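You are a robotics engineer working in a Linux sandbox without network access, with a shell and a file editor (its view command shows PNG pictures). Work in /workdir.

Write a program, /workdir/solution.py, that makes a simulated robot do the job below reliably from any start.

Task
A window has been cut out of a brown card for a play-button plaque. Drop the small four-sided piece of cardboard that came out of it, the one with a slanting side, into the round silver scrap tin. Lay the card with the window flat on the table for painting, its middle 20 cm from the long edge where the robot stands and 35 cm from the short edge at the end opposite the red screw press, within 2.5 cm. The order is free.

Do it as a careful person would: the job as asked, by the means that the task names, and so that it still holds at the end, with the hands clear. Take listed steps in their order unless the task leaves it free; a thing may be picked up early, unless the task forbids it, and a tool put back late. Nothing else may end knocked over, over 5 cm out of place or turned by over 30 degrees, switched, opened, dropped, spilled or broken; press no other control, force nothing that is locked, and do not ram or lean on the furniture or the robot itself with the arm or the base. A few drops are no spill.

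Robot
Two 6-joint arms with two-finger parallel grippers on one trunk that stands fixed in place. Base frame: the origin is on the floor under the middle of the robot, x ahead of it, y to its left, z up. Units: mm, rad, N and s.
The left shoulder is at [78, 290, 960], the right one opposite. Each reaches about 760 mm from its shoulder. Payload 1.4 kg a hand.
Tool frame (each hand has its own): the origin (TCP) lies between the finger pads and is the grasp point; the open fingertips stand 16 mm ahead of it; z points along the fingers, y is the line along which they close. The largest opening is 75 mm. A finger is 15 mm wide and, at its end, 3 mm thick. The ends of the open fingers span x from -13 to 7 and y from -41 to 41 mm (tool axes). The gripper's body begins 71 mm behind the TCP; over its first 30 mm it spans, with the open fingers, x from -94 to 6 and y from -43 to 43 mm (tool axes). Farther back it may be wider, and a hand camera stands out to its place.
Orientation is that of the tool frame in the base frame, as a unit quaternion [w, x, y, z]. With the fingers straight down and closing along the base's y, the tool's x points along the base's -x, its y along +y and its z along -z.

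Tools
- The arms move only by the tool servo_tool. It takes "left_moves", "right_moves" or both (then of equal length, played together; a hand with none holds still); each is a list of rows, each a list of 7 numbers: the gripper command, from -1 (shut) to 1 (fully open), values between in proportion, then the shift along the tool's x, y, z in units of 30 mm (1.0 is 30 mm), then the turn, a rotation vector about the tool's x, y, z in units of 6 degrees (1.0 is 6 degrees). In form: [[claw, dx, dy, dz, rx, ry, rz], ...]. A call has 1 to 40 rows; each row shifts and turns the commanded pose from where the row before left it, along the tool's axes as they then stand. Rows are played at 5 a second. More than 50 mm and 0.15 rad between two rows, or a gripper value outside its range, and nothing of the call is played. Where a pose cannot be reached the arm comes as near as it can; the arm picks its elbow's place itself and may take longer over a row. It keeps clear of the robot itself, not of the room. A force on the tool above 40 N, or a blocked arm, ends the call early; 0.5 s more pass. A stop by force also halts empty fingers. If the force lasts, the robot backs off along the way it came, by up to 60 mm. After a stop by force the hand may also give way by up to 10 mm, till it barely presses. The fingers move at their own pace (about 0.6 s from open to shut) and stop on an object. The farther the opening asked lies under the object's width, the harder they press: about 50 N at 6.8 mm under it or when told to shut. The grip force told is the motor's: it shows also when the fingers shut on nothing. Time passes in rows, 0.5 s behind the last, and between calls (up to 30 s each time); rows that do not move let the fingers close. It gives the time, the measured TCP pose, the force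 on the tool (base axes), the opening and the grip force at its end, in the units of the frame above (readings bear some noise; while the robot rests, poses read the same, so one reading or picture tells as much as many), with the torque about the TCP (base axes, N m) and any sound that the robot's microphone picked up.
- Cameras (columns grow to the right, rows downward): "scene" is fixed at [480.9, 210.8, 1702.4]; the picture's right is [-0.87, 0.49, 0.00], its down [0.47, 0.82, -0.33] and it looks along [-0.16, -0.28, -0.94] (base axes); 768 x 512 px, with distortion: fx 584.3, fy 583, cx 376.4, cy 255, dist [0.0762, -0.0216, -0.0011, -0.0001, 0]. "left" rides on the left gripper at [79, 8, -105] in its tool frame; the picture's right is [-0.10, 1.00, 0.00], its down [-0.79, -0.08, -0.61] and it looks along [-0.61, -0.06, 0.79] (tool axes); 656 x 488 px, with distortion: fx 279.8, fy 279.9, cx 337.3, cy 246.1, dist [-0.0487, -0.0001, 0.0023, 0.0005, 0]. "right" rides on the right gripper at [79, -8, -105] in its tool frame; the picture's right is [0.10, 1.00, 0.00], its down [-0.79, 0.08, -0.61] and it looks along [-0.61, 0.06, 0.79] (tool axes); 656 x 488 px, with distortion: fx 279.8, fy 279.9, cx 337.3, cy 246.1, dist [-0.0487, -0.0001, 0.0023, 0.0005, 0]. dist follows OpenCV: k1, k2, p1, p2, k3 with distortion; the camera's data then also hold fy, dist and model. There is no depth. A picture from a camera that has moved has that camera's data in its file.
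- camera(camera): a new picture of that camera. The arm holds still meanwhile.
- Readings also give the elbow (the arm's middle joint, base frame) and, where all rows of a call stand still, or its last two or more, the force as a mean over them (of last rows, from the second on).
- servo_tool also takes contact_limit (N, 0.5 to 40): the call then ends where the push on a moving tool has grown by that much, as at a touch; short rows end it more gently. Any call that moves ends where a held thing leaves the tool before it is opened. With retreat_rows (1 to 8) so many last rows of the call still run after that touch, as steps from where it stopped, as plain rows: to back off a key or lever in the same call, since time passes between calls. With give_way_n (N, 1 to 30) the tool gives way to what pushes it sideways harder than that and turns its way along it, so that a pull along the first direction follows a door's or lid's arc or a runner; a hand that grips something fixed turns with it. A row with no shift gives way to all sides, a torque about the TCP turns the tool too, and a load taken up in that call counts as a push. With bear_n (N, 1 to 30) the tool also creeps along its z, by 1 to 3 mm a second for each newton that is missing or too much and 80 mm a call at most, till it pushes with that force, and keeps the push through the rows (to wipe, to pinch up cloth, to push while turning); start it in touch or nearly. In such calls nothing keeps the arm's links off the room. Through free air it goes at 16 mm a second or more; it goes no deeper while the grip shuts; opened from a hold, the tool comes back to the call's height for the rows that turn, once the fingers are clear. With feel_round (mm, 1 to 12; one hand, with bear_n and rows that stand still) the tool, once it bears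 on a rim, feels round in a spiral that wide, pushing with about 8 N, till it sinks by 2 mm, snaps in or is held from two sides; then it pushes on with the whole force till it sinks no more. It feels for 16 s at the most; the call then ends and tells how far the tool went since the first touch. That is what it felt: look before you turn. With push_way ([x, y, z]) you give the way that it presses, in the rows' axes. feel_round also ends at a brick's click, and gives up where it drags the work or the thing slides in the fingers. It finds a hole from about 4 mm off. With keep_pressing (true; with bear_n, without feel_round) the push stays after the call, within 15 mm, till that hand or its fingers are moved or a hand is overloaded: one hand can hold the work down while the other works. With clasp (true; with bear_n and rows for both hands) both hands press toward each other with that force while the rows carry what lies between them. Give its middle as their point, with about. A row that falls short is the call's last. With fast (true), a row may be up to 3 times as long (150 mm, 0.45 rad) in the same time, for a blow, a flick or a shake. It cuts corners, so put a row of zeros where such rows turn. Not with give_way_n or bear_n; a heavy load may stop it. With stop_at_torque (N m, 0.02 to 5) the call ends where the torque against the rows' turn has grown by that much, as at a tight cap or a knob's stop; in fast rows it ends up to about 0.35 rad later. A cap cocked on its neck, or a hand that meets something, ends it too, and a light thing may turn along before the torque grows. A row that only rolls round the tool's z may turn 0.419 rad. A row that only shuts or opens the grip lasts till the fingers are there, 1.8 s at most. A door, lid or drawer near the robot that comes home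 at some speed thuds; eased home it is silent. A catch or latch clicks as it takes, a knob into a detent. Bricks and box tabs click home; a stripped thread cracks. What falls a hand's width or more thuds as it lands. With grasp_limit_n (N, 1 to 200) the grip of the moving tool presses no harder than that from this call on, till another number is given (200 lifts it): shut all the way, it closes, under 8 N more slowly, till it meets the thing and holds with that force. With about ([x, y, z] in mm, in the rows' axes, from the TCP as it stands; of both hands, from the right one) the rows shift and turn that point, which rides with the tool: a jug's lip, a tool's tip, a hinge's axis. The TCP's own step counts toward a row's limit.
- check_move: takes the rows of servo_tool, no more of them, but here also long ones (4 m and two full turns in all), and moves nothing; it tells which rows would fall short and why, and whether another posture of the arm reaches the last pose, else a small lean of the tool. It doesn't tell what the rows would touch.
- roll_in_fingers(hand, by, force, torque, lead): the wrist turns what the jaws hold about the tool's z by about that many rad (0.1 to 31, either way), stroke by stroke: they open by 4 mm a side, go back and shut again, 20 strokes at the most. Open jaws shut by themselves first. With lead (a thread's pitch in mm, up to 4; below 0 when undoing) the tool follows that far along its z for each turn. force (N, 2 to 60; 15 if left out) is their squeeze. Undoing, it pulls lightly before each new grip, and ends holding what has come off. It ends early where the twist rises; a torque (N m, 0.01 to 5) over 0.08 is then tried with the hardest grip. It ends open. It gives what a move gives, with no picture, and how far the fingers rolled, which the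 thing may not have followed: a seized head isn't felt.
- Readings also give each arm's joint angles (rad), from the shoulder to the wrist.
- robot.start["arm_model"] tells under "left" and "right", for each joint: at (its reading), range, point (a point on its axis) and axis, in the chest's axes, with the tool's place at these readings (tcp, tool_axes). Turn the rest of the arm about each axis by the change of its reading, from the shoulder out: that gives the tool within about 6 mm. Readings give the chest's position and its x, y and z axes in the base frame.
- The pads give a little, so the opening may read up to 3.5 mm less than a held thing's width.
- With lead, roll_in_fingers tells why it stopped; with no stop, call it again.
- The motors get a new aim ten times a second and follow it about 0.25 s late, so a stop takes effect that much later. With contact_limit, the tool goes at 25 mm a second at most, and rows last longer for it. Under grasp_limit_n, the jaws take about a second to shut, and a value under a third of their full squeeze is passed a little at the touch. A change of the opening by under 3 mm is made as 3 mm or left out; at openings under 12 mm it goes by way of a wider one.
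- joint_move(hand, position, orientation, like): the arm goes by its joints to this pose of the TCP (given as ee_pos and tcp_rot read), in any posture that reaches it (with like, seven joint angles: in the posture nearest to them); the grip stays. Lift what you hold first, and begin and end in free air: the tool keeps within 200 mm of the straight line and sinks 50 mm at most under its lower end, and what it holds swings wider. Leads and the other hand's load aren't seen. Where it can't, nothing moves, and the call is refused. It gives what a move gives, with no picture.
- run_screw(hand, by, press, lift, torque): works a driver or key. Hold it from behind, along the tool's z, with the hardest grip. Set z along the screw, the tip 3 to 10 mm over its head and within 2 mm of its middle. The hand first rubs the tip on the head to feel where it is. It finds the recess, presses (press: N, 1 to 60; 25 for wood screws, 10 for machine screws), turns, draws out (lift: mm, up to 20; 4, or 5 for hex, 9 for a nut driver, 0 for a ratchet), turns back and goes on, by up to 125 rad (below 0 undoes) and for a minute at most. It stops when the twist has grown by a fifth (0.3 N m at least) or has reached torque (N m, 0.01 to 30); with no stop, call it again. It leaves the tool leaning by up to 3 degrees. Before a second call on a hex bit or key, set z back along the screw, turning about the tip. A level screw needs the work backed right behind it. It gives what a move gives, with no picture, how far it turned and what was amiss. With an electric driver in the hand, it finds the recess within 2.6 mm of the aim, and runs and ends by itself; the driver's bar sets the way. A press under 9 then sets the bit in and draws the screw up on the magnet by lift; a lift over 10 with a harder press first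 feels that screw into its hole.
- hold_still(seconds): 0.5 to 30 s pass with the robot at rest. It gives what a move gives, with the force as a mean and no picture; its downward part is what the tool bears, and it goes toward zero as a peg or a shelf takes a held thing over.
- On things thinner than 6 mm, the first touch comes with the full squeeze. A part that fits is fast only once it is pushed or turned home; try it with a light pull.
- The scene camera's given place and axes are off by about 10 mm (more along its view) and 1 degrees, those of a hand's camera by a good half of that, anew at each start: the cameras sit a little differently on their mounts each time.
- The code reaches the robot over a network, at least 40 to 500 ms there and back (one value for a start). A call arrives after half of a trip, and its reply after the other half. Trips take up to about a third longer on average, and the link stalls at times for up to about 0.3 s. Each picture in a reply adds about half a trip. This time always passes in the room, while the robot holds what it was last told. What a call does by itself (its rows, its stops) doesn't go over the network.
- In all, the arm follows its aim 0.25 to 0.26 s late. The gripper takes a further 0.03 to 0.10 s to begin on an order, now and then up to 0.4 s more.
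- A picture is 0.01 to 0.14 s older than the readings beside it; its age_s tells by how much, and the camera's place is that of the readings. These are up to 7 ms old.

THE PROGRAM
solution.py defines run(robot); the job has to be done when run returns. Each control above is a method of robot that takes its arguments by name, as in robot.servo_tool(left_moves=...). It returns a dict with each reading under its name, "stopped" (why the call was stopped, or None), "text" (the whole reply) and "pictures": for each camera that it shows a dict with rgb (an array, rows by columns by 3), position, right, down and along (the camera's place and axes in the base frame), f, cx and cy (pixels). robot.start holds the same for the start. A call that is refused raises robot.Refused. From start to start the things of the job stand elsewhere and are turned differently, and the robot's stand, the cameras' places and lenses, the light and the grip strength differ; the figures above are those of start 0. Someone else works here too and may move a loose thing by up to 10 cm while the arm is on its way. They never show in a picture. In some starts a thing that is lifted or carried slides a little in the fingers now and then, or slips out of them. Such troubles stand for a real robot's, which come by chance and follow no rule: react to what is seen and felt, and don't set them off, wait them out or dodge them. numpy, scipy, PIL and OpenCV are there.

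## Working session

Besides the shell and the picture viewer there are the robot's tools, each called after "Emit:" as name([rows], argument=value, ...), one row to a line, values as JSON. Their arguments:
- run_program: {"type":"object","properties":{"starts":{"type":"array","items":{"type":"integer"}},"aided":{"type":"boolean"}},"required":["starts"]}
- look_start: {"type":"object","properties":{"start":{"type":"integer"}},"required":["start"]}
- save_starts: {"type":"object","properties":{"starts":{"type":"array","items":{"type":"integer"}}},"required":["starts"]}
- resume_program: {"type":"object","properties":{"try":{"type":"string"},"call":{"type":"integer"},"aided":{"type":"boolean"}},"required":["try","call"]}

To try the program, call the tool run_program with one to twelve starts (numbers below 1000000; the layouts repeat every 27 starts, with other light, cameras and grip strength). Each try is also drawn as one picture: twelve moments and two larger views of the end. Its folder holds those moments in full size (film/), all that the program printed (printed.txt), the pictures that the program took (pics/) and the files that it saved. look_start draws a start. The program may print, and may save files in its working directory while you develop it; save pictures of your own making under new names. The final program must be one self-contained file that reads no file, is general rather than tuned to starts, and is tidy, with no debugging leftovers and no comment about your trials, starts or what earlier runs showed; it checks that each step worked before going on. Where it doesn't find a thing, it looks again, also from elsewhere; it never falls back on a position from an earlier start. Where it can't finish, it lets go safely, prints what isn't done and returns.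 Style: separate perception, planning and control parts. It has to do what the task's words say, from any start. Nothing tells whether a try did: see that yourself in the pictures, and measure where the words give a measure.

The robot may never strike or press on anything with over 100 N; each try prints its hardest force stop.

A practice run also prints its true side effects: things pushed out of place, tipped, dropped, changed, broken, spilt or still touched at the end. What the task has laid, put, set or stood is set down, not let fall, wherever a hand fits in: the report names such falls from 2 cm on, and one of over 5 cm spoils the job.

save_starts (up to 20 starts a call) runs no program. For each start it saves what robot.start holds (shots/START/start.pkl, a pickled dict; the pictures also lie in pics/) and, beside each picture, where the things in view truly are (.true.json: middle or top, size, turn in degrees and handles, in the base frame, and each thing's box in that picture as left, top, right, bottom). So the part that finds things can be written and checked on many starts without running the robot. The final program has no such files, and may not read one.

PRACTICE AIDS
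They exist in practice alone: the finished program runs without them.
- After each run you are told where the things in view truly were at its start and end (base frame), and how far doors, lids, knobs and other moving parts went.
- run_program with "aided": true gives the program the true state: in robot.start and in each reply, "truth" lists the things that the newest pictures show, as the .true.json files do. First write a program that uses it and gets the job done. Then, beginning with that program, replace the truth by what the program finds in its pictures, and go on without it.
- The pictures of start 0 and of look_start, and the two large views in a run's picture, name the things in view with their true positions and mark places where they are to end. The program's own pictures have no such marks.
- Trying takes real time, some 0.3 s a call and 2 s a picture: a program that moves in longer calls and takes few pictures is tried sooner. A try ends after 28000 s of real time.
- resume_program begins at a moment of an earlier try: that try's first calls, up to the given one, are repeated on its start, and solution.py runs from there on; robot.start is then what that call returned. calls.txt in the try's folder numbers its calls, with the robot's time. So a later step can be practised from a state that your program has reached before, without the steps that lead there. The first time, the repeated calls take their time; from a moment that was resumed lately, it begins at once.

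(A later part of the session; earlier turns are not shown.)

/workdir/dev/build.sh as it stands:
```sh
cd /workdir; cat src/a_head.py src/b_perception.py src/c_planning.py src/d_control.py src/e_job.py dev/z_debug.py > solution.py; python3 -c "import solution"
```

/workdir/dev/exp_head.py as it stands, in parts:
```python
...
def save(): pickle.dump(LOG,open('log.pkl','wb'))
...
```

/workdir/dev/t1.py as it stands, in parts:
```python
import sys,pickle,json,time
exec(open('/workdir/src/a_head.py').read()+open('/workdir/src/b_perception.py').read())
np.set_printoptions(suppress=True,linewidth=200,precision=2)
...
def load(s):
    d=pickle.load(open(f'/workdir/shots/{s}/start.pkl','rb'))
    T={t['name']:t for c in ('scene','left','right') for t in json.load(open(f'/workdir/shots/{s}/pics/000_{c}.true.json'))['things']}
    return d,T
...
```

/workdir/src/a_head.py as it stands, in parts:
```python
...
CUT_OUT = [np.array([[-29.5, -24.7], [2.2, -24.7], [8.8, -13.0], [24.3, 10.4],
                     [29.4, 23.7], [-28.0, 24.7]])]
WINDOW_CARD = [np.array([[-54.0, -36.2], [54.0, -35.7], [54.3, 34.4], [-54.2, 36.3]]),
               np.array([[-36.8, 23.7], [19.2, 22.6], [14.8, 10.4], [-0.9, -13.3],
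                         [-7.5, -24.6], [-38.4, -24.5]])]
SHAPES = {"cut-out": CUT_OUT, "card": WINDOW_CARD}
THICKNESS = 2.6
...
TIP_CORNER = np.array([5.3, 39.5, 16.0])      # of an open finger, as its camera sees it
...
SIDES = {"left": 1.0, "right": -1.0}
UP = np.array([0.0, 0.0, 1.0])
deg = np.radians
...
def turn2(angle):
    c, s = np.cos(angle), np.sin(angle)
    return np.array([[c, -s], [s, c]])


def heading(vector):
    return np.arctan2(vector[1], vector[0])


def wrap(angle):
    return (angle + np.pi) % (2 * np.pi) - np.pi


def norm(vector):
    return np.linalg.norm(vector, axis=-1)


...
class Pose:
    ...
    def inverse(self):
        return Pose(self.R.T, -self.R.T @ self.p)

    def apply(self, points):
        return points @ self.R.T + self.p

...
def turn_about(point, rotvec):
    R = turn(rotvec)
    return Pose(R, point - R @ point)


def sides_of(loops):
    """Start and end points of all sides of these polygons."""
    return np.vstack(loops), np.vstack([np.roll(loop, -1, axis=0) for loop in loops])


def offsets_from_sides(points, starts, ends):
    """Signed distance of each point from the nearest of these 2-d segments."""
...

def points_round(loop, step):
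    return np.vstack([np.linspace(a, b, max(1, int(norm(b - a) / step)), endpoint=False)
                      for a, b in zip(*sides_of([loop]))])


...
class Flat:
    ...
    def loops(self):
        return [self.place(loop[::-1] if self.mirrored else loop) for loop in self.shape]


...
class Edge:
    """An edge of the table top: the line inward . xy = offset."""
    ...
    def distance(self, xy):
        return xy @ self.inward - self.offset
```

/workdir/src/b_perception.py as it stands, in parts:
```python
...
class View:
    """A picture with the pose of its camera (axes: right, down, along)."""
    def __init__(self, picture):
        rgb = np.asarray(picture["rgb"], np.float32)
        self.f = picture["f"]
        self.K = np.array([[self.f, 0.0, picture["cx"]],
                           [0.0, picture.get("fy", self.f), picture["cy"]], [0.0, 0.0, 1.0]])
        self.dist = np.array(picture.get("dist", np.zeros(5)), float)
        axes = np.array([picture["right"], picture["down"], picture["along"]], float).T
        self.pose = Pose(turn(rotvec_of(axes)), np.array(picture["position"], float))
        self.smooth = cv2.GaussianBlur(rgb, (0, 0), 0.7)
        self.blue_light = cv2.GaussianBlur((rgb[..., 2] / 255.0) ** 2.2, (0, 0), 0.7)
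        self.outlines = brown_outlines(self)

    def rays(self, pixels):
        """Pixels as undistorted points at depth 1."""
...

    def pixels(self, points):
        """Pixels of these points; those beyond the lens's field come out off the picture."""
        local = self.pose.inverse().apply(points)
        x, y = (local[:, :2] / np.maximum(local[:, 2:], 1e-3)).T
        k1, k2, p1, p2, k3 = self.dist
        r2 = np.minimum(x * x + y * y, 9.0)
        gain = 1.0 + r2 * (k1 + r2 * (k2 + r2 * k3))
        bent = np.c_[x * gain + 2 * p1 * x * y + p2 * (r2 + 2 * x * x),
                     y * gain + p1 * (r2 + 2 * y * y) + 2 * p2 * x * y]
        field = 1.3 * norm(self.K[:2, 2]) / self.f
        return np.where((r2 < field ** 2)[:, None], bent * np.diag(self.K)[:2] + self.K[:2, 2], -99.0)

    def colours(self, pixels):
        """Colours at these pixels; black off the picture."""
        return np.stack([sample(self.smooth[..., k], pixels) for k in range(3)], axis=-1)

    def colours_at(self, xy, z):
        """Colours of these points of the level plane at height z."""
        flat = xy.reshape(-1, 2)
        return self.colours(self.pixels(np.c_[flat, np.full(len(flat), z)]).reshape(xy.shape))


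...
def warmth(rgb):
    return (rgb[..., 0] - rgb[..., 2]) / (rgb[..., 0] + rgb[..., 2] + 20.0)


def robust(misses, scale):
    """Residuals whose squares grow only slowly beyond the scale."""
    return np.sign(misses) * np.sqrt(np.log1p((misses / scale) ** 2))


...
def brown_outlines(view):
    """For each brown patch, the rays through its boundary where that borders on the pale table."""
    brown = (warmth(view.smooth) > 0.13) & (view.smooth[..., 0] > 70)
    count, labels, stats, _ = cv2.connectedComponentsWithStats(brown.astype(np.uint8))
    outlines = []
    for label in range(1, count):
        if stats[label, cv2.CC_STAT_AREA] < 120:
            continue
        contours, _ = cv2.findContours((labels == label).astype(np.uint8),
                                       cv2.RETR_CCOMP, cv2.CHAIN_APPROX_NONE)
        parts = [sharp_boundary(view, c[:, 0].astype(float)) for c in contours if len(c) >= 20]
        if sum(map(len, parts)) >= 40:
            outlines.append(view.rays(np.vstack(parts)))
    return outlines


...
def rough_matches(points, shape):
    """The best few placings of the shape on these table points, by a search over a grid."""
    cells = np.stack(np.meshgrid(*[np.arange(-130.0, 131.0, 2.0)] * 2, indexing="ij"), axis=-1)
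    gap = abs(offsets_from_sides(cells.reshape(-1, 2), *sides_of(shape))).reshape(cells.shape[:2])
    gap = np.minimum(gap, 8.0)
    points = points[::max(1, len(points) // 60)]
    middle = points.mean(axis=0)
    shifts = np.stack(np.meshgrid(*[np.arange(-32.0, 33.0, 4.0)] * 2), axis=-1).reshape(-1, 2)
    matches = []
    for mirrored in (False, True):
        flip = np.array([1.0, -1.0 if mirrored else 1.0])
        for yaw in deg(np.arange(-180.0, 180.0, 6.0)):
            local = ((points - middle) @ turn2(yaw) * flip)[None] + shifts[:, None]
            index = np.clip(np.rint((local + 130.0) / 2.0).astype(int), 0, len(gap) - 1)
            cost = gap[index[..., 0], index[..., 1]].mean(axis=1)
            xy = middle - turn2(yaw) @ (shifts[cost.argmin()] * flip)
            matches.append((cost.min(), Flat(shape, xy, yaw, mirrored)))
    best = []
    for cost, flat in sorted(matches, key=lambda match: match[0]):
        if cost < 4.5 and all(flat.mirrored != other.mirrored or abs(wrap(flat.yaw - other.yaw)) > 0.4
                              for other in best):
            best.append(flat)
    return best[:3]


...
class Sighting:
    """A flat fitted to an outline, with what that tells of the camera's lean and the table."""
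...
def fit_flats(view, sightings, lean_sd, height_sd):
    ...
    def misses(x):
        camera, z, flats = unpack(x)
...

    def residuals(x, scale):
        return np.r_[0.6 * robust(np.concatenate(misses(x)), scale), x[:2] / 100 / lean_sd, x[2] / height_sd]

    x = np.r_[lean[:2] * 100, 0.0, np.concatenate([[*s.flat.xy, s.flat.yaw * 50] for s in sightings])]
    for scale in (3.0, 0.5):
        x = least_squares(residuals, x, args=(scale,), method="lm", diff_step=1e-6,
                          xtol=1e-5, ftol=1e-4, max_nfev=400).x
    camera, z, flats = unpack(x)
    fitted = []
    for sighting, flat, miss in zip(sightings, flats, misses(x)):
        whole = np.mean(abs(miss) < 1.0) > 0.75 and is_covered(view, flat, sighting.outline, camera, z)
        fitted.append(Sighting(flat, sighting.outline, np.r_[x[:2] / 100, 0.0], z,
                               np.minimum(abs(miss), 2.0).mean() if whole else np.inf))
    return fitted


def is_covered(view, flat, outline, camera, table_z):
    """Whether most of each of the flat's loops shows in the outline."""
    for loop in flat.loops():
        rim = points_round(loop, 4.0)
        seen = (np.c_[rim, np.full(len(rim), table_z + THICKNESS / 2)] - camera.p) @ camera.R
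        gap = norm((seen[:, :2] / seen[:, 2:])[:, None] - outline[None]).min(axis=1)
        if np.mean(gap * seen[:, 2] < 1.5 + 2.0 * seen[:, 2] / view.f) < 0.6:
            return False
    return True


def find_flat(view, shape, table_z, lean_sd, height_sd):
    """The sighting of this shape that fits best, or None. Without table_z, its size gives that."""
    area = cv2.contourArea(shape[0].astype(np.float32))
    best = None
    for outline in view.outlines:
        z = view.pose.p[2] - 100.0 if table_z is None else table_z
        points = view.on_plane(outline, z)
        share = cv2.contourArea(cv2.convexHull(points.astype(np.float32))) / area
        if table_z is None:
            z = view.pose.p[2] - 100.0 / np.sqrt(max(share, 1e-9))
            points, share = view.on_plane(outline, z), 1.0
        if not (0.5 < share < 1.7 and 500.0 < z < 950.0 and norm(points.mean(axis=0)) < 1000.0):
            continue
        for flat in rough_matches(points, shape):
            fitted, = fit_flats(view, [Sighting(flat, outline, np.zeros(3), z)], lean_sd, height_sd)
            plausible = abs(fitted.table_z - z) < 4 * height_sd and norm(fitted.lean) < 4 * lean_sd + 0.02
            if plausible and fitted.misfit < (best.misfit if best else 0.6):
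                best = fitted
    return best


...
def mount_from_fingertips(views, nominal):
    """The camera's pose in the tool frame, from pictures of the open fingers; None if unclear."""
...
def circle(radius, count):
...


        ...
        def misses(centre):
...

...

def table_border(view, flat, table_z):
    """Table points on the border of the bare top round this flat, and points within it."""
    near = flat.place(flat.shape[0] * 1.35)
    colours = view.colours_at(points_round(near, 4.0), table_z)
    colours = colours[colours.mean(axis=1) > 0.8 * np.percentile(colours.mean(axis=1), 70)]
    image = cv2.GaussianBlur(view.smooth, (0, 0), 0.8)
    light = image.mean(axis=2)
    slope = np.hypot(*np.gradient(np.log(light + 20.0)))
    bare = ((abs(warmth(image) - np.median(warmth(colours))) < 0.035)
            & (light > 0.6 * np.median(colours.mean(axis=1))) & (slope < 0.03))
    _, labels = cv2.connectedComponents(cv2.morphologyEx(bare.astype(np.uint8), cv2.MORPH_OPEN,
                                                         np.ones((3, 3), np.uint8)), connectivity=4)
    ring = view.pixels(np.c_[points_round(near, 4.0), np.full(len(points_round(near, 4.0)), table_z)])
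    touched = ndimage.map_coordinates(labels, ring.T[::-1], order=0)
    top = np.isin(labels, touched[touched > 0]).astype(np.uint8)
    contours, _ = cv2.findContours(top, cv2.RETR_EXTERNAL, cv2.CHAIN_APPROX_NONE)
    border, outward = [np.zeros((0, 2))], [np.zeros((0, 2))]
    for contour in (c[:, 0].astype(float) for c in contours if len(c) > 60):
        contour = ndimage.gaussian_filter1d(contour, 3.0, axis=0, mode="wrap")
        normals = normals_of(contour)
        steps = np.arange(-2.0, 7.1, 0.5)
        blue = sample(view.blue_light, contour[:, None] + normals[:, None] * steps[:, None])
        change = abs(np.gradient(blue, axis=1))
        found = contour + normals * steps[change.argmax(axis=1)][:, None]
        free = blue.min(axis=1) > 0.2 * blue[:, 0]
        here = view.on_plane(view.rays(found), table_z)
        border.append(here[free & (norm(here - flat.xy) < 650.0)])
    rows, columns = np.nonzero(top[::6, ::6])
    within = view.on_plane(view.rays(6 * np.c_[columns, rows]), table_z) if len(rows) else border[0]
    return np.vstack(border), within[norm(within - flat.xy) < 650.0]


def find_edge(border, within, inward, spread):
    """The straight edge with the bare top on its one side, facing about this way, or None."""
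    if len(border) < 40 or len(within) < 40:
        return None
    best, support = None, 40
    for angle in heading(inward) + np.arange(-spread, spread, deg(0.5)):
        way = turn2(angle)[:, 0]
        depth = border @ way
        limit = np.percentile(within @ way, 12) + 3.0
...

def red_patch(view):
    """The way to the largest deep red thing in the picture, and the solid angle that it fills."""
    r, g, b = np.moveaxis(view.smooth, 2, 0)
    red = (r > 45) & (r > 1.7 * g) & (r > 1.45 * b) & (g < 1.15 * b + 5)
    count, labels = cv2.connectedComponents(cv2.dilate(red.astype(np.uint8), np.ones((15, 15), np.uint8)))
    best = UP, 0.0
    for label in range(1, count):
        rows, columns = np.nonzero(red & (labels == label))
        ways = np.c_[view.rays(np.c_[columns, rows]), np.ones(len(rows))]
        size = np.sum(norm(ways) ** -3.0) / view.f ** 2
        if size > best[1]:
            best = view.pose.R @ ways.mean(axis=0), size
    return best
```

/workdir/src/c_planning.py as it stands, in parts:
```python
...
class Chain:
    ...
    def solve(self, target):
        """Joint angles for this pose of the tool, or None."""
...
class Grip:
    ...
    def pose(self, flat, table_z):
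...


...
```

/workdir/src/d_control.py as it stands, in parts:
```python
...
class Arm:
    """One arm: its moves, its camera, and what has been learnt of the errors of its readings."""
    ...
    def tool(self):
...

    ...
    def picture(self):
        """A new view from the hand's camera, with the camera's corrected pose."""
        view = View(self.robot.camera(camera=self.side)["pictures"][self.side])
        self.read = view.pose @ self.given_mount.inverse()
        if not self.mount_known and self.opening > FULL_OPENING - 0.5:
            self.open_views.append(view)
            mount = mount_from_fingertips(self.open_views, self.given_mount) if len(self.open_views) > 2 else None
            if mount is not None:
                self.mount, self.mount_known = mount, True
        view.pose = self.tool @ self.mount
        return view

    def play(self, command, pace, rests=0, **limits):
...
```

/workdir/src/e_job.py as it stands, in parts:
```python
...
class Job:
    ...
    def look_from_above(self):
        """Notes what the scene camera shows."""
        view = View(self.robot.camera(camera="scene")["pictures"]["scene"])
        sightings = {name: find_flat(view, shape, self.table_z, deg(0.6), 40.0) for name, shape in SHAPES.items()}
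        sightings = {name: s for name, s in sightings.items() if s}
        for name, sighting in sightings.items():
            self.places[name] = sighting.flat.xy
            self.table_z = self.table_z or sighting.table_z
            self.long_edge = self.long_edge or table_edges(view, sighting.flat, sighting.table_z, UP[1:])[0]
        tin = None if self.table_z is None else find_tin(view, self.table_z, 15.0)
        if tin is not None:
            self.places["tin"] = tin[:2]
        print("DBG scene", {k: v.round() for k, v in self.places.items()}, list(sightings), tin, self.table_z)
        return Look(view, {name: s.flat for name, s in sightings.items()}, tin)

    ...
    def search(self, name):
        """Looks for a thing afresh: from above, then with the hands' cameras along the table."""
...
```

View /workdir/view/a.png

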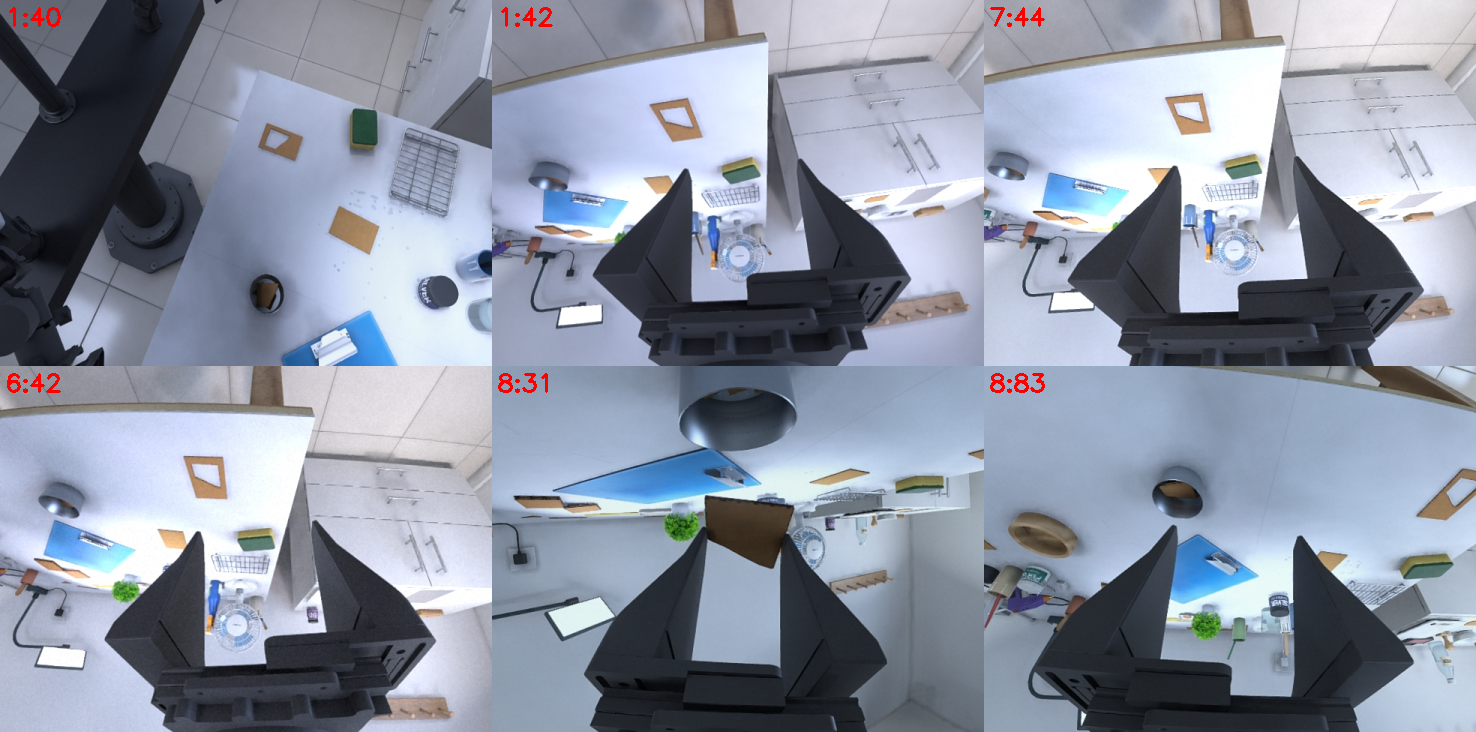

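```bash
cd /workdir && grep -v "settle\|touch" runs/011_start3/printed.txt | cut -c1-160 | sed -n 8,26p; cat > dev/mkdata.py <<'E'
# rebuilds labelled looks from the logs of runs 011
import sys,glob,re,json,pickle,os
from PIL import Image
exec(''.join(open(f'/workdir/src/{n}.py').read() for n in ('a_head','b_perception','c_planning','d_control')))
def pic(f):
    d=json.load(open(f[:-4]+'.json')); d['rgb']=np.array(Image.open(f).convert('RGB')); return d
out=[]
for s in range(1,9):
    run=f'/workdir/runs/011_start{s}'
    class R: start=pickle.load(open(f'/workdir/shots/{s}/start.pkl','rb'))
    files=[f for f in sorted(glob.glob(run+'/pics/*.png')) if '/000_' not in f]
    arms={k:Arm(R,k) for k in SIDES}
    for k,a in arms.items():
        vs=a.open_views+[View(pic(f)) for f in files if k in f][:2]
        a.mount=mount_from_fingertips(vs,a.given_mount) or a.given_mount
    truth={};i=-1;recs=[]
    for l in open(run+'/printed.txt'):
        m=re.match(r'\s+TRUE (.*) \((.*)\) (\S+) (\S+)',l)
        if m:
            truth[m[1]]=(np.array(eval(m[2])),float(m[3]),float(m[4]))
            if recs and recs[-1]['open']: recs[-1]['truth']=dict(truth)
            continue
        if l.startswith('   pic'):
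            i+=1; recs.append(dict(file=files[i],cam=l.split()[-1],truth=dict(truth),open=True,start=s)); continue
        if recs and recs[-1]['open']:
            r=recs[-1]; r['open']=False
            m=re.search(r' z (\S+) \[(.*?)\]',l)
            if l.startswith('DBG look') and m:
                a=arms[r['cam']]; v=View(pic(r['file'])); a.read=v.pose@a.given_mount.inverse(); j=a.chain.solve(a.read)
                if j is None: continue
                a.joints=j; a.wrist_errors=np.radians([float(x) for x in m[2].split()]); z=float(m[1])
                if abs(z-760)<10:
                    P=a.tool@a.mount; r.update(R=P.R,p=P.p,z=z,lean_sd=deg(.5),height_sd=4.)
                else:
                    a.wrist_errors*=0; P=a.tool@a.mount; r.update(R=P.R,p=P.p,z=770.,lean_sd=deg(3),height_sd=20.)
                out.append(r)
            elif l.startswith('DBG scene'):
                v=View(pic(r['file'])); r.update(R=v.pose.R,p=v.pose.p,z=float(l.split()[-1]),lean_sd=deg(.6),height_sd=40.); out.append(r)
pickle.dump(out,open('/workdir/runs/looks011.pkl','wb')); print(len(out))
E
python3 dev/mkdata.py
```

```text
DBG scene {'cut-out': array([ 413., -186.]), 'card': array([444., 124.]), 'tin': array([ 511., -222.])} ['cut-out', 'card'] [ 510.78068636 -221.73652842  816.63
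   pic 7 right
DBG look right {'cut-out': ([421.4, -191.6], 0.7, False)} tin [ 518.1 -230.9  801.7] z 758.2 [-2.3  0.7 -0.1] True
   pic 9 right
DBG look right {'cut-out': ([423.7, -191.3], -0.3, False), 'card': ([451.7, 119.5], -0.5, False)} tin [ 519.1 -231.9  803.5] z 759.2 [-2.8  0.9  0.9] True
DBG Grip(point=(-11.0, 0.0), across=1.5707963267948966, width=49.0, opening=68.0, pitch=np.float64(0.17453292519943295), flipped=False)
   TRUE cardboard cut-out (438.0, -178.0, 761.0) -88.0 0
   pic 11 right
   TRUE cardboard cut-out (459.0, -160.0, 761.0) -85.0 0
DBG look right {'cut-out': ([448.7, -172.0], 3.4, False)} tin None z 757.4 [-3.1  1.   0.9] True
DBG Grip(point=(-11.0, 0.0), across=1.5707963267948966, width=49.0, opening=68.0, pitch=np.float64(0.4363323129985824), flipped=False)
   TRUE cardboard cut-out (496.0, -126.0, 761.0) -77.0 0
   pic 13 right
DBG look right {'cut-out': ([500.0, -128.2], 12.5, False)} tin [ 517.1 -232.2  800.4] z 755.1 [-3.1  0.9  1. ] True
DBG Grip(point=(-11.0, 0.0), across=1.5707963267948966, width=49.0, opening=68.0, pitch=np.float64(0.0), flipped=False)
   pic 15 right
DBG look right {'cut-out': ([491.9, -130.9], 12.3, False)} tin [ 512.4 -233.7  806. ] z 758.8 [-3.4  1.   1. ] True
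   pic 18 right
DBG look right {'cut-out': ([498.6, -127.2], 12.5, False)} tin None z 760.5 [-3.2  1.1  1. ] True
222
```

```bash
cd /workdir && python3 - <<'E'
p='src/b_perception.py'; s=open(p).read()
old=s[s.index("    fitted = []\n    for sighting, flat, miss in zip"):s.index("def find_flat(")]
new='''    fitted = []
    for sighting, flat, miss in zip(sightings, flats, misses(x)):
        true = np.mean(abs(miss) < 1.0) > 0.8 and is_borne_out(view, flat, sighting.outline, camera, z)
        fitted.append(Sighting(flat, sighting.outline, np.r_[x[:2] / 100, 0.0], z,
                               np.minimum(abs(miss), 2.0).mean() if true else np.inf))
    return fitted


def is_borne_out(view, flat, outline, camera, table_z):
    """Whether the flat is seen well, shows along its loops, and is brown just where it should be.

    Seen from near, where a mistake is unlikely, the fingers may hide more of it."""
    sight = np.r_[flat.xy, table_z] - camera.p
    pixel = norm(sight) ** 2 / -sight[2] / view.f
    least = np.interp(pixel, [0.9, 1.5], [0.6, 0.85])
    for loop in flat.loops():
        rim = points_round(loop, 4.0)
        seen = camera.inverse().apply(np.c_[rim, np.full(len(rim), table_z + THICKNESS / 2)])
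        gap = norm((seen[:, :2] / seen[:, 2:])[:, None] - outline[None]).min(axis=1)
        if np.mean(gap * seen[:, 2] < 1.5 + 1.5 * seen[:, 2] / view.f) < least:
            return False
    cells = flat.xy + square_grid(70.0, 3.0).reshape(-1, 2)
    outside = offsets_from_sides(cells, *sides_of(flat.loops()))
    brown = is_brown(view.colours_at(cells, table_z + THICKNESS, camera))
    return (pixel < 3.2 and brown[outside < -2.5].mean() > least
            and brown[(outside > 2.0 + 2.0 * pixel) & (outside < 14.0)].mean() < 0.12)


'''
s=s.replace(old,new)
s=s.replace('''    def pixels(self, points):
        """Pixels of these points; those beyond the lens's field come out off the picture."""
        local = self.pose.inverse().apply(points)''','''    def pixels(self, points, pose=None):
        """Pixels of these points; those beyond the lens's field come out off the picture."""
        local = (pose or self.pose).inverse().apply(points)''')
s=s.replace('''    def colours_at(self, xy, z):''','''    def colours_at(self, xy, z, pose=None):''')
s=s.replace('''np.full(len(flat), z)]).reshape(xy.shape))''','''np.full(len(flat), z)], pose).reshape(xy.shape))''')
s=s.replace('''def robust(misses''','''def is_brown(rgb):
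    return (warmth(rgb) > 0.13) & (rgb[..., 0] > 70)


def robust(misses''')
s=s.replace('''    brown = (warmth(view.smooth) > 0.13) & (view.smooth[..., 0] > 70)
    count, labels, stats, _ = cv2.connectedComponentsWithStats(brown.astype(np.uint8))''','''    count, labels, stats, _ = cv2.connectedComponentsWithStats(is_brown(view.smooth).astype(np.uint8))''')
s=s.replace('''    cells = np.stack(np.meshgrid(*[np.arange(-130.0, 131.0, 2.0)] * 2, indexing="ij"), axis=-1)
''','''    cells = square_grid(130.0, 2.0)
''')
s=s.replace('''np.stack(np.meshgrid(*[np.arange(-32.0, 33.0, 4.0)] * 2), axis=-1).reshape(-1, 2)''','''square_grid(32.0, 4.0).reshape(-1, 2)''')
open(p,'w').write(s)
p='src/a_head.py'; s=open(p).read()
s=s.replace('''def points_round(''','''def square_grid(reach, step):
    return np.stack(np.meshgrid(*[np.arange(-reach, reach + step / 2, step)] * 2, indexing="ij"), axis=-1)


def points_round(''')
open(p,'w').write(s)
E
cat > dev/data.py <<'E'
import sys,glob,json,pickle,os,time
from PIL import Image
exec(''.join(open(f'/workdir/src/{n}.py').read() for n in ('a_head','b_perception','c_planning')))
np.set_printoptions(suppress=True,linewidth=200,precision=2)
def pic(f):
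    d=json.load(open(f[:-4]+'.json')); d['rgb']=np.array(Image.open(f).convert('RGB')); return d
def looks(pat='*'):
    out=[]
    for f in sorted(glob.glob(f'/workdir/runs/looks{pat}.pkl')): out+=pickle.load(open(f,'rb'))
    return out
def view(r):
    v=View(pic(r['file'])); v.pose=Pose(r['R'],r['p']); return v
def tag(r):
    a=r['file'].split('/'); return f"{int(a[-3][:3])}:{a[-3].split('start')[1]}:{int(a[-1][:3])}{r['cam'][0]}"
def pmap(f,xs):
    from multiprocessing import Pool
    with Pool(2) as p: return p.map(f,xs)
E
cat > dev/tf.py <<'E'
import os; os.environ['OMP_NUM_THREADS']='1'
import sys;sys.path.insert(0,'/workdir/dev')
from data import *
cv2.setNumThreads(1)
N={'cut-out':'cardboard cut-out','card':'window card'}
def one(r):
    v=view(r);res=[]
    for n,sh in SHAPES.items():
        t=r['truth'].get(N[n])
        if t is None: continue
        flat=t[0][2]<763 and t[2]<3
        sight=t[0]-v.pose.p; pix=norm(sight)**2/-sight[2]/v.f
        px=v.pixels(t[0]+np.c_[circle(35 if n=='cut-out' else 60,8),np.zeros(8)]); H,W=v.smooth.shape[:2]
        inview=flat and (px>0).all() and (px<[W,H if r['cam']=='scene' else 215]).all()
        f=find_flat(v,sh,r['z'],max(r['lean_sd'],float(os.environ.get('L',0))),max(r['height_sd'],float(os.environ.get('H',0))))
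        if f is None: res.append((tag(r),n,'miss' if inview else 'none',round(pix,1)))
        else:
            ok=flat and norm(f.flat.xy-t[0][:2])<45 and not f.flat.mirrored
            res.append((tag(r),n,'ok' if ok else 'FALSE',round(pix,1),round(f.misfit,2),(f.flat.xy-t[0][:2]).round(),round(f.table_z),np.degrees(f.lean[:2]).round(1)))
    return res
R=sum(pmap(one,looks(sys.argv[1] if len(sys.argv)>1 else '*')),[])
from collections import Counter
print(Counter((r[1],r[2]) for r in R))
print('miss',[(r[0],r[1],float(r[3])) for r in R if r[2]=='miss' and r[3]<2.6])
for r in R:
    if r[2]=='FALSE' or (r[2]=='ok' and r[4]>0.4): print(*r)
E
time python3 dev/tf.py; L=0.052 H=20 python3 dev/tf.py
```

```text
Counter({('cut-out', 'none'): 173, ('card', 'ok'): 117, ('card', 'none'): 93, ('cut-out', 'ok'): 40, ('card', 'miss'): 12, ('cut-out', 'miss'): 9})
miss [('11:1:6s', 'cut-out', 1.7), ('11:2:8r', 'cut-out', 1.6), ('11:3:6s', 'cut-out', 1.5), ('11:5:6s', 'cut-out', 1.4), ('11:6:6s', 'cut-out', 1.6), ('11:7:6s', 'cut-out', 2.1), ('11:7:8r', 'cut-out', 1.8), ('11:8:6s', 'cut-out', 1.7), ('11:8:8r', 'cut-out', 1.7)]
Counter({('cut-out', 'none'): 173, ('card', 'ok'): 111, ('card', 'none'): 93, ('cut-out', 'ok'): 39, ('card', 'miss'): 12, ('cut-out', 'miss'): 10, ('card', 'FALSE'): 6})
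miss [('11:1:6s', 'cut-out', 1.7), ('11:2:6s', 'cut-out', 1.5), ('11:2:8r', 'cut-out', 1.6), ('11:3:6s', 'cut-out', 1.5), ('11:5:6s', 'cut-out', 1.4), ('11:6:6s', 'cut-out', 1.6), ('11:7:6s', 'cut-out', 2.1), ('11:7:8r', 'cut-out', 1.8), ('11:8:6s', 'cut-out', 1.7), ('11:8:8r', 'cut-out', 1.7)]
11:7:6s card FALSE 2.0 0.13 [-15. -68.] 778 [-1.7 -0. ]
11:7:42s card FALSE 2.0 0.12 [-14. -65.] 778 [-1.6 -0. ]
11:7:54s card FALSE 2.0 0.12 [-17. -62.] 778 [-1.5  0.1]
11:7:64s card FALSE 2.0 0.12 [-13. -65.] 778 [-1.6 -0.1]
11:7:74s card FALSE 2.0 0.13 [-13. -66.] 778 [-1.6 -0.1]
11:7:84s card FALSE 2.0 0.12 [-23. -63.] 778 [-1.5  0.4]
real	0m35.179s
user	1m3.792s
sys	0m0.919s
```

```bash
cd /workdir && cat > dev/tf2.py <<'E'
import sys;sys.path.insert(0,'/workdir/dev')
import data; from data import *
orig=data.is_borne_out
def spy(view, flat, outline, camera, table_z):
    sight = np.r_[flat.xy, table_z] - camera.p
    pixel = norm(sight) ** 2 / -sight[2] / view.f
    cov=[]
    for loop in flat.loops():
        rim = points_round(loop, 4.0)
        seen = camera.inverse().apply(np.c_[rim, np.full(len(rim), table_z + THICKNESS / 2)])
        gap = norm((seen[:, :2] / seen[:, 2:])[:, None] - outline[None]).min(axis=1)
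        cov.append(np.mean(gap * seen[:, 2] < 1.5 + 1.5 * seen[:, 2] / view.f))
    cells = flat.xy + square_grid(70.0, 3.0).reshape(-1, 2)
    outside = offsets_from_sides(cells, *sides_of(flat.loops()))
    brown = is_brown(view.colours_at(cells, table_z + THICKNESS, camera))
    print('  ',flat.xy.round(),flat.mirrored,round(pixel,1),np.round(cov,2),brown[outside < -2.5].mean().round(2),brown[(outside > 2.0 + 2.0 * pixel) & (outside < 14.0)].mean().round(2))
    return orig(view, flat, outline, camera, table_z)
data.is_borne_out=spy
for r in looks():
    if tag(r) in sys.argv[2:]:
        print(tag(r)); f=find_flat(view(r),SHAPES[sys.argv[1]],r['z'],r['lean_sd'],r['height_sd'])
E
python3 dev/tf2.py cut-out 11:1:6s 11:2:8r 11:3:6s 11:7:8r
```

```text
11:1:6s
   [ 485. -139.] False 1.6 [1.] 0.83 0.0
11:2:8r
   [ 431. -134.] False 1.7 [1.] 0.8 0.0
11:3:6s
   [ 413. -185.] False 1.5 [1.] 0.84 0.0
11:7:8r
   [483. -87.] False 1.8 [1.] 0.76 0.0
```

```bash
cd /workdir && python3 - <<'E'
p='src/b_perception.py'; s=open(p).read()
s=s.replace('''    outside = offsets_from_sides(cells, *sides_of(flat.loops()))
''','''    outside = distance_outside(cells, flat.loops())
''')
open(p,'w').write(s)
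p='src/a_head.py'; s=open(p).read()
s=s.replace('''def square_grid(''','''def distance_outside(points, loops):
    """Distance of each point from these polygons; below zero within them."""
    starts, ends = sides_of(loops)
    winding = wrap(heading((ends[None] - points[:, None]).T) - heading((starts[None] - points[:, None]).T))
    return abs(offsets_from_sides(points, starts, ends)) * np.where(winding.sum(axis=0) > np.pi, -1.0, 1.0)


def square_grid(''')
open(p,'w').write(s)
E
python3 dev/tf.py; python3 dev/t1.py
```

```text
Counter({('cut-out', 'none'): 172, ('card', 'ok'): 117, ('card', 'none'): 93, ('cut-out', 'ok'): 50, ('card', 'miss'): 12})
miss []
0 [-2. -8.] -0.2  z779 m0.10 [-0. -9.] -0.7  z770 m0.16 None ok - [-0.  4. -3.] ok - 1.4s
1 [11.  1.] 0.3  z774 m0.08 [7. 1.] 0.6  z768 m0.12 [ 2.  1. -1.] ok ok [4. 2. 2.] ok - 1.9s
2 [  2. -13.] -0.7  z761 m0.11 [  2. -15.] -0.7  z755 m0.17 [ 3.  3. -5.] ok - [ 5.  5. -5.] ok ok 1.5s
3 [-10.   4.] -0.3  z770 m0.12 [-8.  4.] -0.1  z763 m0.14 [  6.   5. -12.] ok - [1. 4. 1.] ok ok 1.4s
4 [ 1. 21.] -0.3  z774 m0.13 [-4. 15.] -0.4  z778 m0.17 [-1. -4. -2.] ok ok [2. 4. 6.] ok ok 1.5s
5 [ -1. -15.] -0.3  z750 m0.08 [ -1. -11.] -0.1  z739 m0.15 [-1.  5. -5.] ok ok [-2. -0.  0.] ok - 1.5s
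6 None [  6. -14.] 0.0  z777 m0.15 None ok ok [-3. -2.  6.] ok ok 1.3s
7 [-20. -26.] -1.2  z791 m0.09 [-16. -30.] -1.1  z775 m0.14 [-4.  1.  6.] - - [-9.  2.  8.] ok - 1.6s
8 [  5. -13.] 0.1  z773 m0.09 [ 0. -8.] 0.4  z767 m0.13 [-12.  -4.   5.] - - [-5.  1. 11.] ok - 1.9s
9 [-5.  1.] -0.7  z747 m0.11 [-3.  4.] -0.5  z745 m0.20 [10. -0. -4.] ok ok [ 5. -7. -6.] ok ok 1.5s
10 [-9. 16.] 0.2  z774 m0.11 [-11.  17.] 0.1  z774 m0.13 [ 5. -2. -6.] ok - None - - 1.6s
11 [-14. -13.] 0.5  z756 m0.08 [-16.  -7.] 0.4  z750 m0.19 [ 0.  0. -3.] ok - [-1.  2.  4.] ok ok 1.4s
12 [-6. -9.] 0.2  z750 m0.06 [-7. -8.] 0.1  z747 m0.09 [-6. -0.  4.] - - [ 5.  1. -3.] - - 1.0s
13 [-12.   3.] -0.0  z764 m0.14 [-16.  -1.] -0.3  z766 m0.20 [ 3.  7. -2.] ok - [-7. -5. -1.] ok - 1.6s
14 [-13.   7.] 0.1  z770 m0.11 [-10.   6.] 0.1  z763 m0.18 [ 4. -1. -0.] - - [-3.  7.  2.] ok - 1.4s
15 [ 15. -15.] -2.0  z768 m0.13 [ 24. -19.] -1.1  z759 m0.19 [-4. -6. -1.] - - [ 4. 11.  0.] - - 1.9s
16 [  9. -16.] -0.5  z785 m0.06 [ 10. -15.] -0.4  z770 m0.15 [-5.  1.  4.] ok - [ 0. -4.  2.] ok ok 1.3s
17 [ 4. -5.] 0.5  z755 m0.06 [ 6. -5.] 0.4  z755 m0.18 [-4. -4.  7.] ok - [ 3. -5. -5.] ok - 1.5s
18 [ 2. -5.] 0.0  z760 m0.16 [ 3. -2.] 0.4  z747 m0.15 None - - [ 6. -4. -4.] - - 1.6s
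19 [4. 3.] -0.4  z765 m0.09 [2. 1.] -0.3  z762 m0.16 [-2. -1.  1.] - - [-6. -1.  9.] - - 1.0s
20 [-9. 12.] -0.1  z761 m0.08 [-9. 11.] -0.1  z757 m0.08 [ 4. -0.  8.] ok - [-8.  0. 18.] - - 1.6s
21 [-9. 24.] -1.0  z755 m0.11 [-8. 24.] -0.8  z754 m0.16 None - - [ 3.  1. -3.] ok - 1.1s
22 [12.  1.] -0.3  z762 m0.08 [12. -5.] 0.0  z756 m0.17 [-0. -2.  3.] - - [-6.  1. 13.] ok - 1.1s
23 [ -2. -16.] 0.0  z781 m0.08 None [-3. -3.  9.] ok ok [-7. -4. -0.] ok ok 1.8s
24 [-0. -5.] -0.4  z751 m0.10 [ 3. -5.] -0.3  z741 m0.11 [ 6. -3. -3.] ok ok [ 9. -5. -9.] - - 1.2s
25 [-2.  8.] -0.4  z766 m0.12 [-2.  5.] -0.2  z759 m0.15 None - - None ok - 1.0s
26 [  7. -11.] 0.1  z774 m0.08 [  3. -12.] 0.2  z772 m0.12 [ 4. -0. -6.] - - [-3. -2.  6.] ok - 1.7s
27 [ 4. -0.] -0.1  z775 m0.09 [ 2. -3.] 0.1  z768 m0.08 [-7.  3.  3.] ok - [ 3.  4. -1.] - - 1.3s
28 [-17.  12.] -0.9  z770 m0.09 [-12.  10.] -1.2  z770 m0.17 [ 1.  6. -1.] - - [ 4. -5. -2.] ok - 1.8s
29 [10. -1.] -0.6  z764 m0.06 [12. -1.] -0.5  z767 m0.12 [ 2.  6. -3.] ok - [-3. -1. -4.] ok - 1.4s
30 [-0. -6.] -1.4  z766 m0.09 [ 2. -5.] -1.3  z759 m0.23 [ 2. -1.  1.] ok - [  5.   1. -16.] ok ok 1.4s
31 [ -1. -15.] -0.1  z756 m0.10 None [ 3. -2.  1.] ok ok [-15.  -4.   4.] ok ok 1.4s
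32 [ 11. -14.] -0.3  z777 m0.09 [ 12. -11.] 0.1  z765 m0.14 [ 6. -1. -6.] ok ok [ 1. -0. -5.] ok - 1.5s
33 [-7. -8.] 0.3  z787 m0.10 [-14.  -6.] 0.4  z779 m0.20 [ 4.  2. -1.] ok ok [ 9.  4. -7.] - - 0.7s
34 [-15.  11.] 0.3  z764 m0.10 [-22.   5.] 0.4  z760 m0.21 [-4. -1. -2.] ok - [ 0. -5.  1.] ok - 1.8s
35 [-6.  6.] 0.3  z764 m0.09 [-10.   1.] 0.3  z759 m0.18 [ 0. -4. -0.] - - [-3. -2.  4.] ok - 1.1s
36 [-5. 14.] -0.6  z765 m0.08 None [ 3.  2. -9.] ok - [ 0. -0.  0.] - - 1.4s
37 [12. -1.] -0.1  z791 m0.12 [10. -1.] 0.1  z781 m0.08 None ok - [-2. -3.  3.] - - 1.8s
38 [-8. 11.] -0.6  z774 m0.11 [-7. -1.] -0.3  z766 m0.11 None ok - [-4. -3. -9.] ok - 1.4s
39 [-29. -11.] -0.6  z770 m0.10 [-28. -11.] -0.8  z754 m0.18 [ 2. -2. -1.] - - None - - 1.8s
```

```bash
cd /workdir && python3 - <<'E'
p='src/b_perception.py'; s=open(p).read()
old=s[s.index("def table_border("):s.index("def red_patch(")]
new='''def table_border(view, flat, table_z):
    """Where the bare top ends along rays that fan out from this flat, and which ends are in clear sight."""
    span, reach = 8, np.arange(20.0, 600.0, 1.5)
    ways = circle(1.0, 540)
    points = flat.xy + ways[:, None] * reach[:, None]
    pixels = view.pixels(np.c_[points.reshape(-1, 2), np.full(points.size // 2, table_z)]).reshape(points.shape)
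    light = np.log(view.colours(pixels) + 20.0)
    hidden = ~view.shows(pixels)
    step = (abs(light[:, span:] - light[:, :-span]).max(axis=2) > 0.11) | hidden[:, span:]
    step[:, :40] &= (distance_outside(points[:, :40].reshape(-1, 2), flat.loops()[:1]) > 6.0).reshape(-1, 40)
    step[:, -span:] = True
    rays, window = np.arange(len(ways))[:, None], step.argmax(axis=1)[:, None] + np.arange(span + 4)
    window = np.minimum(window, len(reach) - 1)
    slope = abs(np.gradient(light[rays, window], axis=1)).max(axis=2)
    first_steep = (slope > 0.7 * slope.max(axis=1, keepdims=True)).argmax(axis=1)
    ends = points[rays[:, 0], window[:, 0] + first_steep]
    return ends, ~hidden[rays, window].any(axis=1) & (slope.max(axis=1) > 0.02) & (window[:, -1] < len(reach) - span)


def find_edge(ends, clear, inward, spread):
    """The straight edge, facing about this way, at which many rays end and which few pass; or None."""
    best, support = None, 15
    for angle in heading(inward) + np.arange(-spread, spread, deg(0.5)):
        way = turn2(angle)[:, 0]
        depth = ends @ way
        offsets = np.arange(depth.min(), np.median(depth), 1.0)[:, None]
        merit = np.sum(clear & (abs(depth - offsets) < 2.0), axis=1) - 2 * np.sum(depth < offsets - 8.0, axis=1)
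        if merit.max(initial=0) > support:
            best, support = Edge(way, offsets[merit.argmax(), 0]), merit.max()
    if best is None:
        return None
    for reach in (4.0, 2.5):
        points = ends[clear & (abs(best.distance(ends)) < reach)]
        middle = points.mean(axis=0)
        along, across = np.linalg.svd(points - middle, full_matrices=False)[2]
        way = across * np.sign(across @ best.inward)
        best = Edge(way, middle @ way)
    return best if np.ptp(points @ along) > 120.0 else None


def table_edges(view, flat, table_z, press_way=None):
    """The long edge by the robot and the short edge away from the press; None where not seen."""
    ends, clear = table_border(view, flat, table_z)
    long_edge = find_edge(ends, clear, np.array([1.0, 0.0]), deg(35))
    if long_edge is None or press_way is None:
        return long_edge, None
    inward = turn2(np.pi / 2) @ long_edge.inward
    clear &= long_edge.distance(ends) > 8.0
    return long_edge, find_edge(ends, clear, inward * np.sign(inward @ press_way), deg(4))


'''
s=s.replace(old,new)
s=s.replace('''        self.outlines = brown_outlines(self)
''','''        self.outlines = brown_outlines(self)
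        self.free_rows = len(rgb)               # the rows above the fingers, if there are any
''')
s=s.replace('''    def colours(self, pixels):''','''    def shows(self, pixels):
        return ((pixels > 1.0) & (pixels < [self.smooth.shape[1] - 2.0, self.free_rows - 2.0])).all(axis=-1)

    def colours(self, pixels):''')
s=s.replace("best.misfit if best else 0.6","best.misfit if best else 0.5")
open(p,'w').write(s)
p='src/e_job.py'; s=open(p).read()
s=s.replace(", UP[1:])[0]",")[0]")
open(p,'w').write(s)
p='src/d_control.py'; s=open(p).read()
s=s.replace('''        view.pose = self.tool @ self.mount
''','''        view.pose = self.tool @ self.mount
        view.free_rows = view.pixels(TIP_CORNER * [[1, -1, 1], [1, 1, 1]], self.mount)[:, 1].min() - 8.0
''')
open(p,'w').write(s)
E
cat >> dev/data.py <<'E'
def view(r):
    v=View(pic(r['file'])); v.pose=Pose(r['R'],r['p'])
    if r['cam']!='scene': v.free_rows=r.get('free_rows',195)
    return v
def card0(s):
    return np.array([t for c in ('scene','left','right') for t in json.load(open(f'/workdir/shots/{s%27}/pics/000_{c}.true.json'))['things'] if t['name']=='window card'][0]['centre'][:2])
E
cat > dev/te.py <<'E'
import os; os.environ['OMP_NUM_THREADS']='1'
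import sys;sys.path.insert(0,'/workdir/dev')
from data import *
cv2.setNumThreads(1)
N={'cut-out':'cardboard cut-out','card':'window card'}
def one(r):
    v=view(r);res=[]; c0=card0(r['start'])
    for n,sh in SHAPES.items():
        f=find_flat(v,sh,r['z'],r['lean_sd'],r['height_sd'])
        if f is None or N[n] not in r['truth']: continue
        t=r['truth'][N[n]][0]
        P=v.pose; v.pose=turn_about(P.p,f.lean)@P
        t0=time.time(); L,S=table_edges(v,f.flat,f.table_z,np.array([0,-1.])); dt=time.time()-t0
        v.pose=P
        res.append((tag(r),n,round(norm(P.p-t)),None if L is None else round(L.distance(f.flat.xy)-(t[0]-c0[0]+130),1),None if L is None else round(np.degrees(heading(L.inward)),1),None if S is None else round(S.distance(f.flat.xy)-(c0[1]+180-t[1]),1),dt))
    return res
R=sum(pmap(one,looks(sys.argv[1] if len(sys.argv)>1 else '*')),[])
print(len(R),'long',sum(r[3] is not None for r in R),'short',sum(r[5] is not None for r in R),'time',np.mean([r[6] for r in R]))
print('long errs',np.percentile([abs(r[3]) for r in R if r[3] is not None],[50,90,100]),'short',np.percentile([abs(r[5]) for r in R if r[5] is not None],[50,90,100]))
for r in R:
    if (r[3] is not None and abs(r[3])>5) or (r[5] is not None and abs(r[5])>6): print('BAD',*r[:6])
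print('no long, scene',[r[0] for r in R if r[3] is None and r[0][-1]=='s'])
print('survey misses',[(r[0],r[3] is not None) for r in R if r[5] is None and r[1]=='card' and r[2]>400 and r[0][-1]=='l'])
E
python3 dev/te.py
```

```text
167 long 105 short 72 time 0.1206490079799812
long errs [  0.6   1.7 208.4] short [0.5  1.99 2.3 ]
BAD 11:1:6s card 1009 141.0 0.3 -2.2
BAD 11:1:40s card 1009 141.0 0.3 -2.2
BAD 11:1:52s card 1009 141.0 0.2 -2.2
BAD 11:1:65s card 1009 140.9 0.2 -2.2
BAD 11:1:78s card 1009 140.9 0.2 -2.2
BAD 11:1:91s card 1009 141.0 0.3 -2.3
BAD 11:1:104s card 1009 141.0 0.2 -2.3
BAD 11:4:6s card 915 113.7 -0.3 None
BAD 11:4:41s card 915 113.6 -0.3 None
BAD 11:7:6s cut-out 1364 208.4 -2.0 None
no long, scene ['11:5:6s']
survey misses [('11:5:50l', True), ('11:8:42l', False), ('11:8:66l', True), ('11:8:92l', True), ('11:8:102l', True), ('11:8:189l', True)]
```

```bash
cd /workdir && cat > dev/mk2.py <<'E'
import sys;sys.path.insert(0,'/workdir/dev')
from data import *
import shutil
out=[]
for s in range(40):
    T={t['name']:(np.array(t['centre']),t['yaw'],t['tilt']) for c in ('scene','left','right') for t in json.load(open(f'/workdir/shots/{s}/pics/000_{c}.true.json'))['things'] if t['name'] in('cardboard cut-out','scrap tin','window card')}
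    d=f'/workdir/runs/000_start{s}/pics'; os.makedirs(d,exist_ok=True)
    for c in ('scene','left','right'):
        for e in('png','json'): shutil.copy(f'/workdir/shots/{s}/pics/000_{c}.{e}',d)
        f=d+f'/000_{c}.png'; v=View(pic(f))
        if c=='scene':
            g=find_flat(v,CUT_OUT,None,deg(.6),40) or find_flat(v,WINDOW_CARD,None,deg(.6),40)
            out.append(dict(file=f,cam=c,truth=T,start=s,R=v.pose.R,p=v.pose.p,z=g.table_z,lean_sd=deg(.6),height_sd=40.))
        else: out.append(dict(file=f,cam=c,truth=T,start=s,R=v.pose.R,p=v.pose.p,z=765.,lean_sd=deg(3),height_sd=20.))
pickle.dump(out,open('/workdir/runs/looks000.pkl','wb'))
E
python3 dev/mk2.py; python3 - <<'E'
p='/workdir/src/b_perception.py'; s=open(p).read()
s=s.replace('''    light = np.log(view.colours(pixels) + 20.0)
    hidden''','''    light = ndimage.uniform_filter1d(np.log(view.colours(pixels) + 20.0), 3, axis=1)
    light = np.dstack([light.mean(axis=2), 1.7 * (light[..., 0] - light[..., 2])])
    hidden''')
s=s.replace("> 0.11) | hidden","> 0.09) | hidden").replace("(slope.max(axis=1) > 0.02)","(slope.max(axis=1) > 0.014)")
open(p,'w').write(s)
E
python3 dev/te.py
```

```text
317 long 214 short 91 time 0.12023929090529963
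long errs [  1.1   2.  140.6] short [  1.    2.5 157.4]
BAD 0:26:0s card 1039 -1.8 0.2 157.4
BAD 0:37:0s card 1021 -1.8 -0.0 26.0
BAD 11:1:40s card 1009 140.5 0.3 -2.5
BAD 11:1:52s card 1009 140.6 0.2 -2.5
BAD 11:1:65s card 1009 140.5 0.2 -2.5
BAD 11:1:78s card 1009 140.4 0.3 -2.5
BAD 11:1:91s card 1009 140.4 0.3 -2.5
BAD 11:1:104s card 1009 140.4 0.3 -2.5
no long, scene ['0:1:0s', '0:12:0s']
survey misses [('0:1:0l', False), ('0:5:0l', False), ('0:9:0l', True), ('0:24:0l', True), ('0:32:0l', False), ('11:1:94l', True), ('11:1:112l', True), ('11:5:50l', True), ('11:8:42l', False), ('11:8:66l', True), ('11:8:92l', True), ('11:8:102l', True), ('11:8:189l', True)]
```

```bash
cd /workdir && cat > dev/te2.py <<'E'
import sys;sys.path.insert(0,'/workdir/dev')
from data import *
ims=[]
for r in looks():
    if tag(r) in sys.argv[1:]:
        v=view(r); f=find_flat(v,WINDOW_CARD,r['z'],r['lean_sd'],r['height_sd']); v.pose=turn_about(v.pose.p,f.lean)@v.pose
        ends,clear=table_border(v,f.flat,f.table_z); im=pic(r['file'])['rgb'].copy()
        for p,c in zip(v.pixels(np.c_[ends,np.full(len(ends),f.table_z)]),clear): cv2.circle(im,tuple(int(x) for x in p),1,(255,0,0) if c else (0,200,0),-1)
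        cv2.putText(im,tag(r),(5,25),0,.8,(255,0,0),2); ims.append(cv2.resize(im,(656,460),interpolation=cv2.INTER_AREA))
while len(ims)%2: ims.append(ims[0]*0)
Image.fromarray(np.vstack([np.hstack(ims[i:i+2]) for i in range(0,len(ims),2)])).save('/workdir/view/a.png')
E
python3 dev/te2.py 11:1:40s 0:26:0s 0:37:0s 11:5:50l
```

```text
(no output)
```

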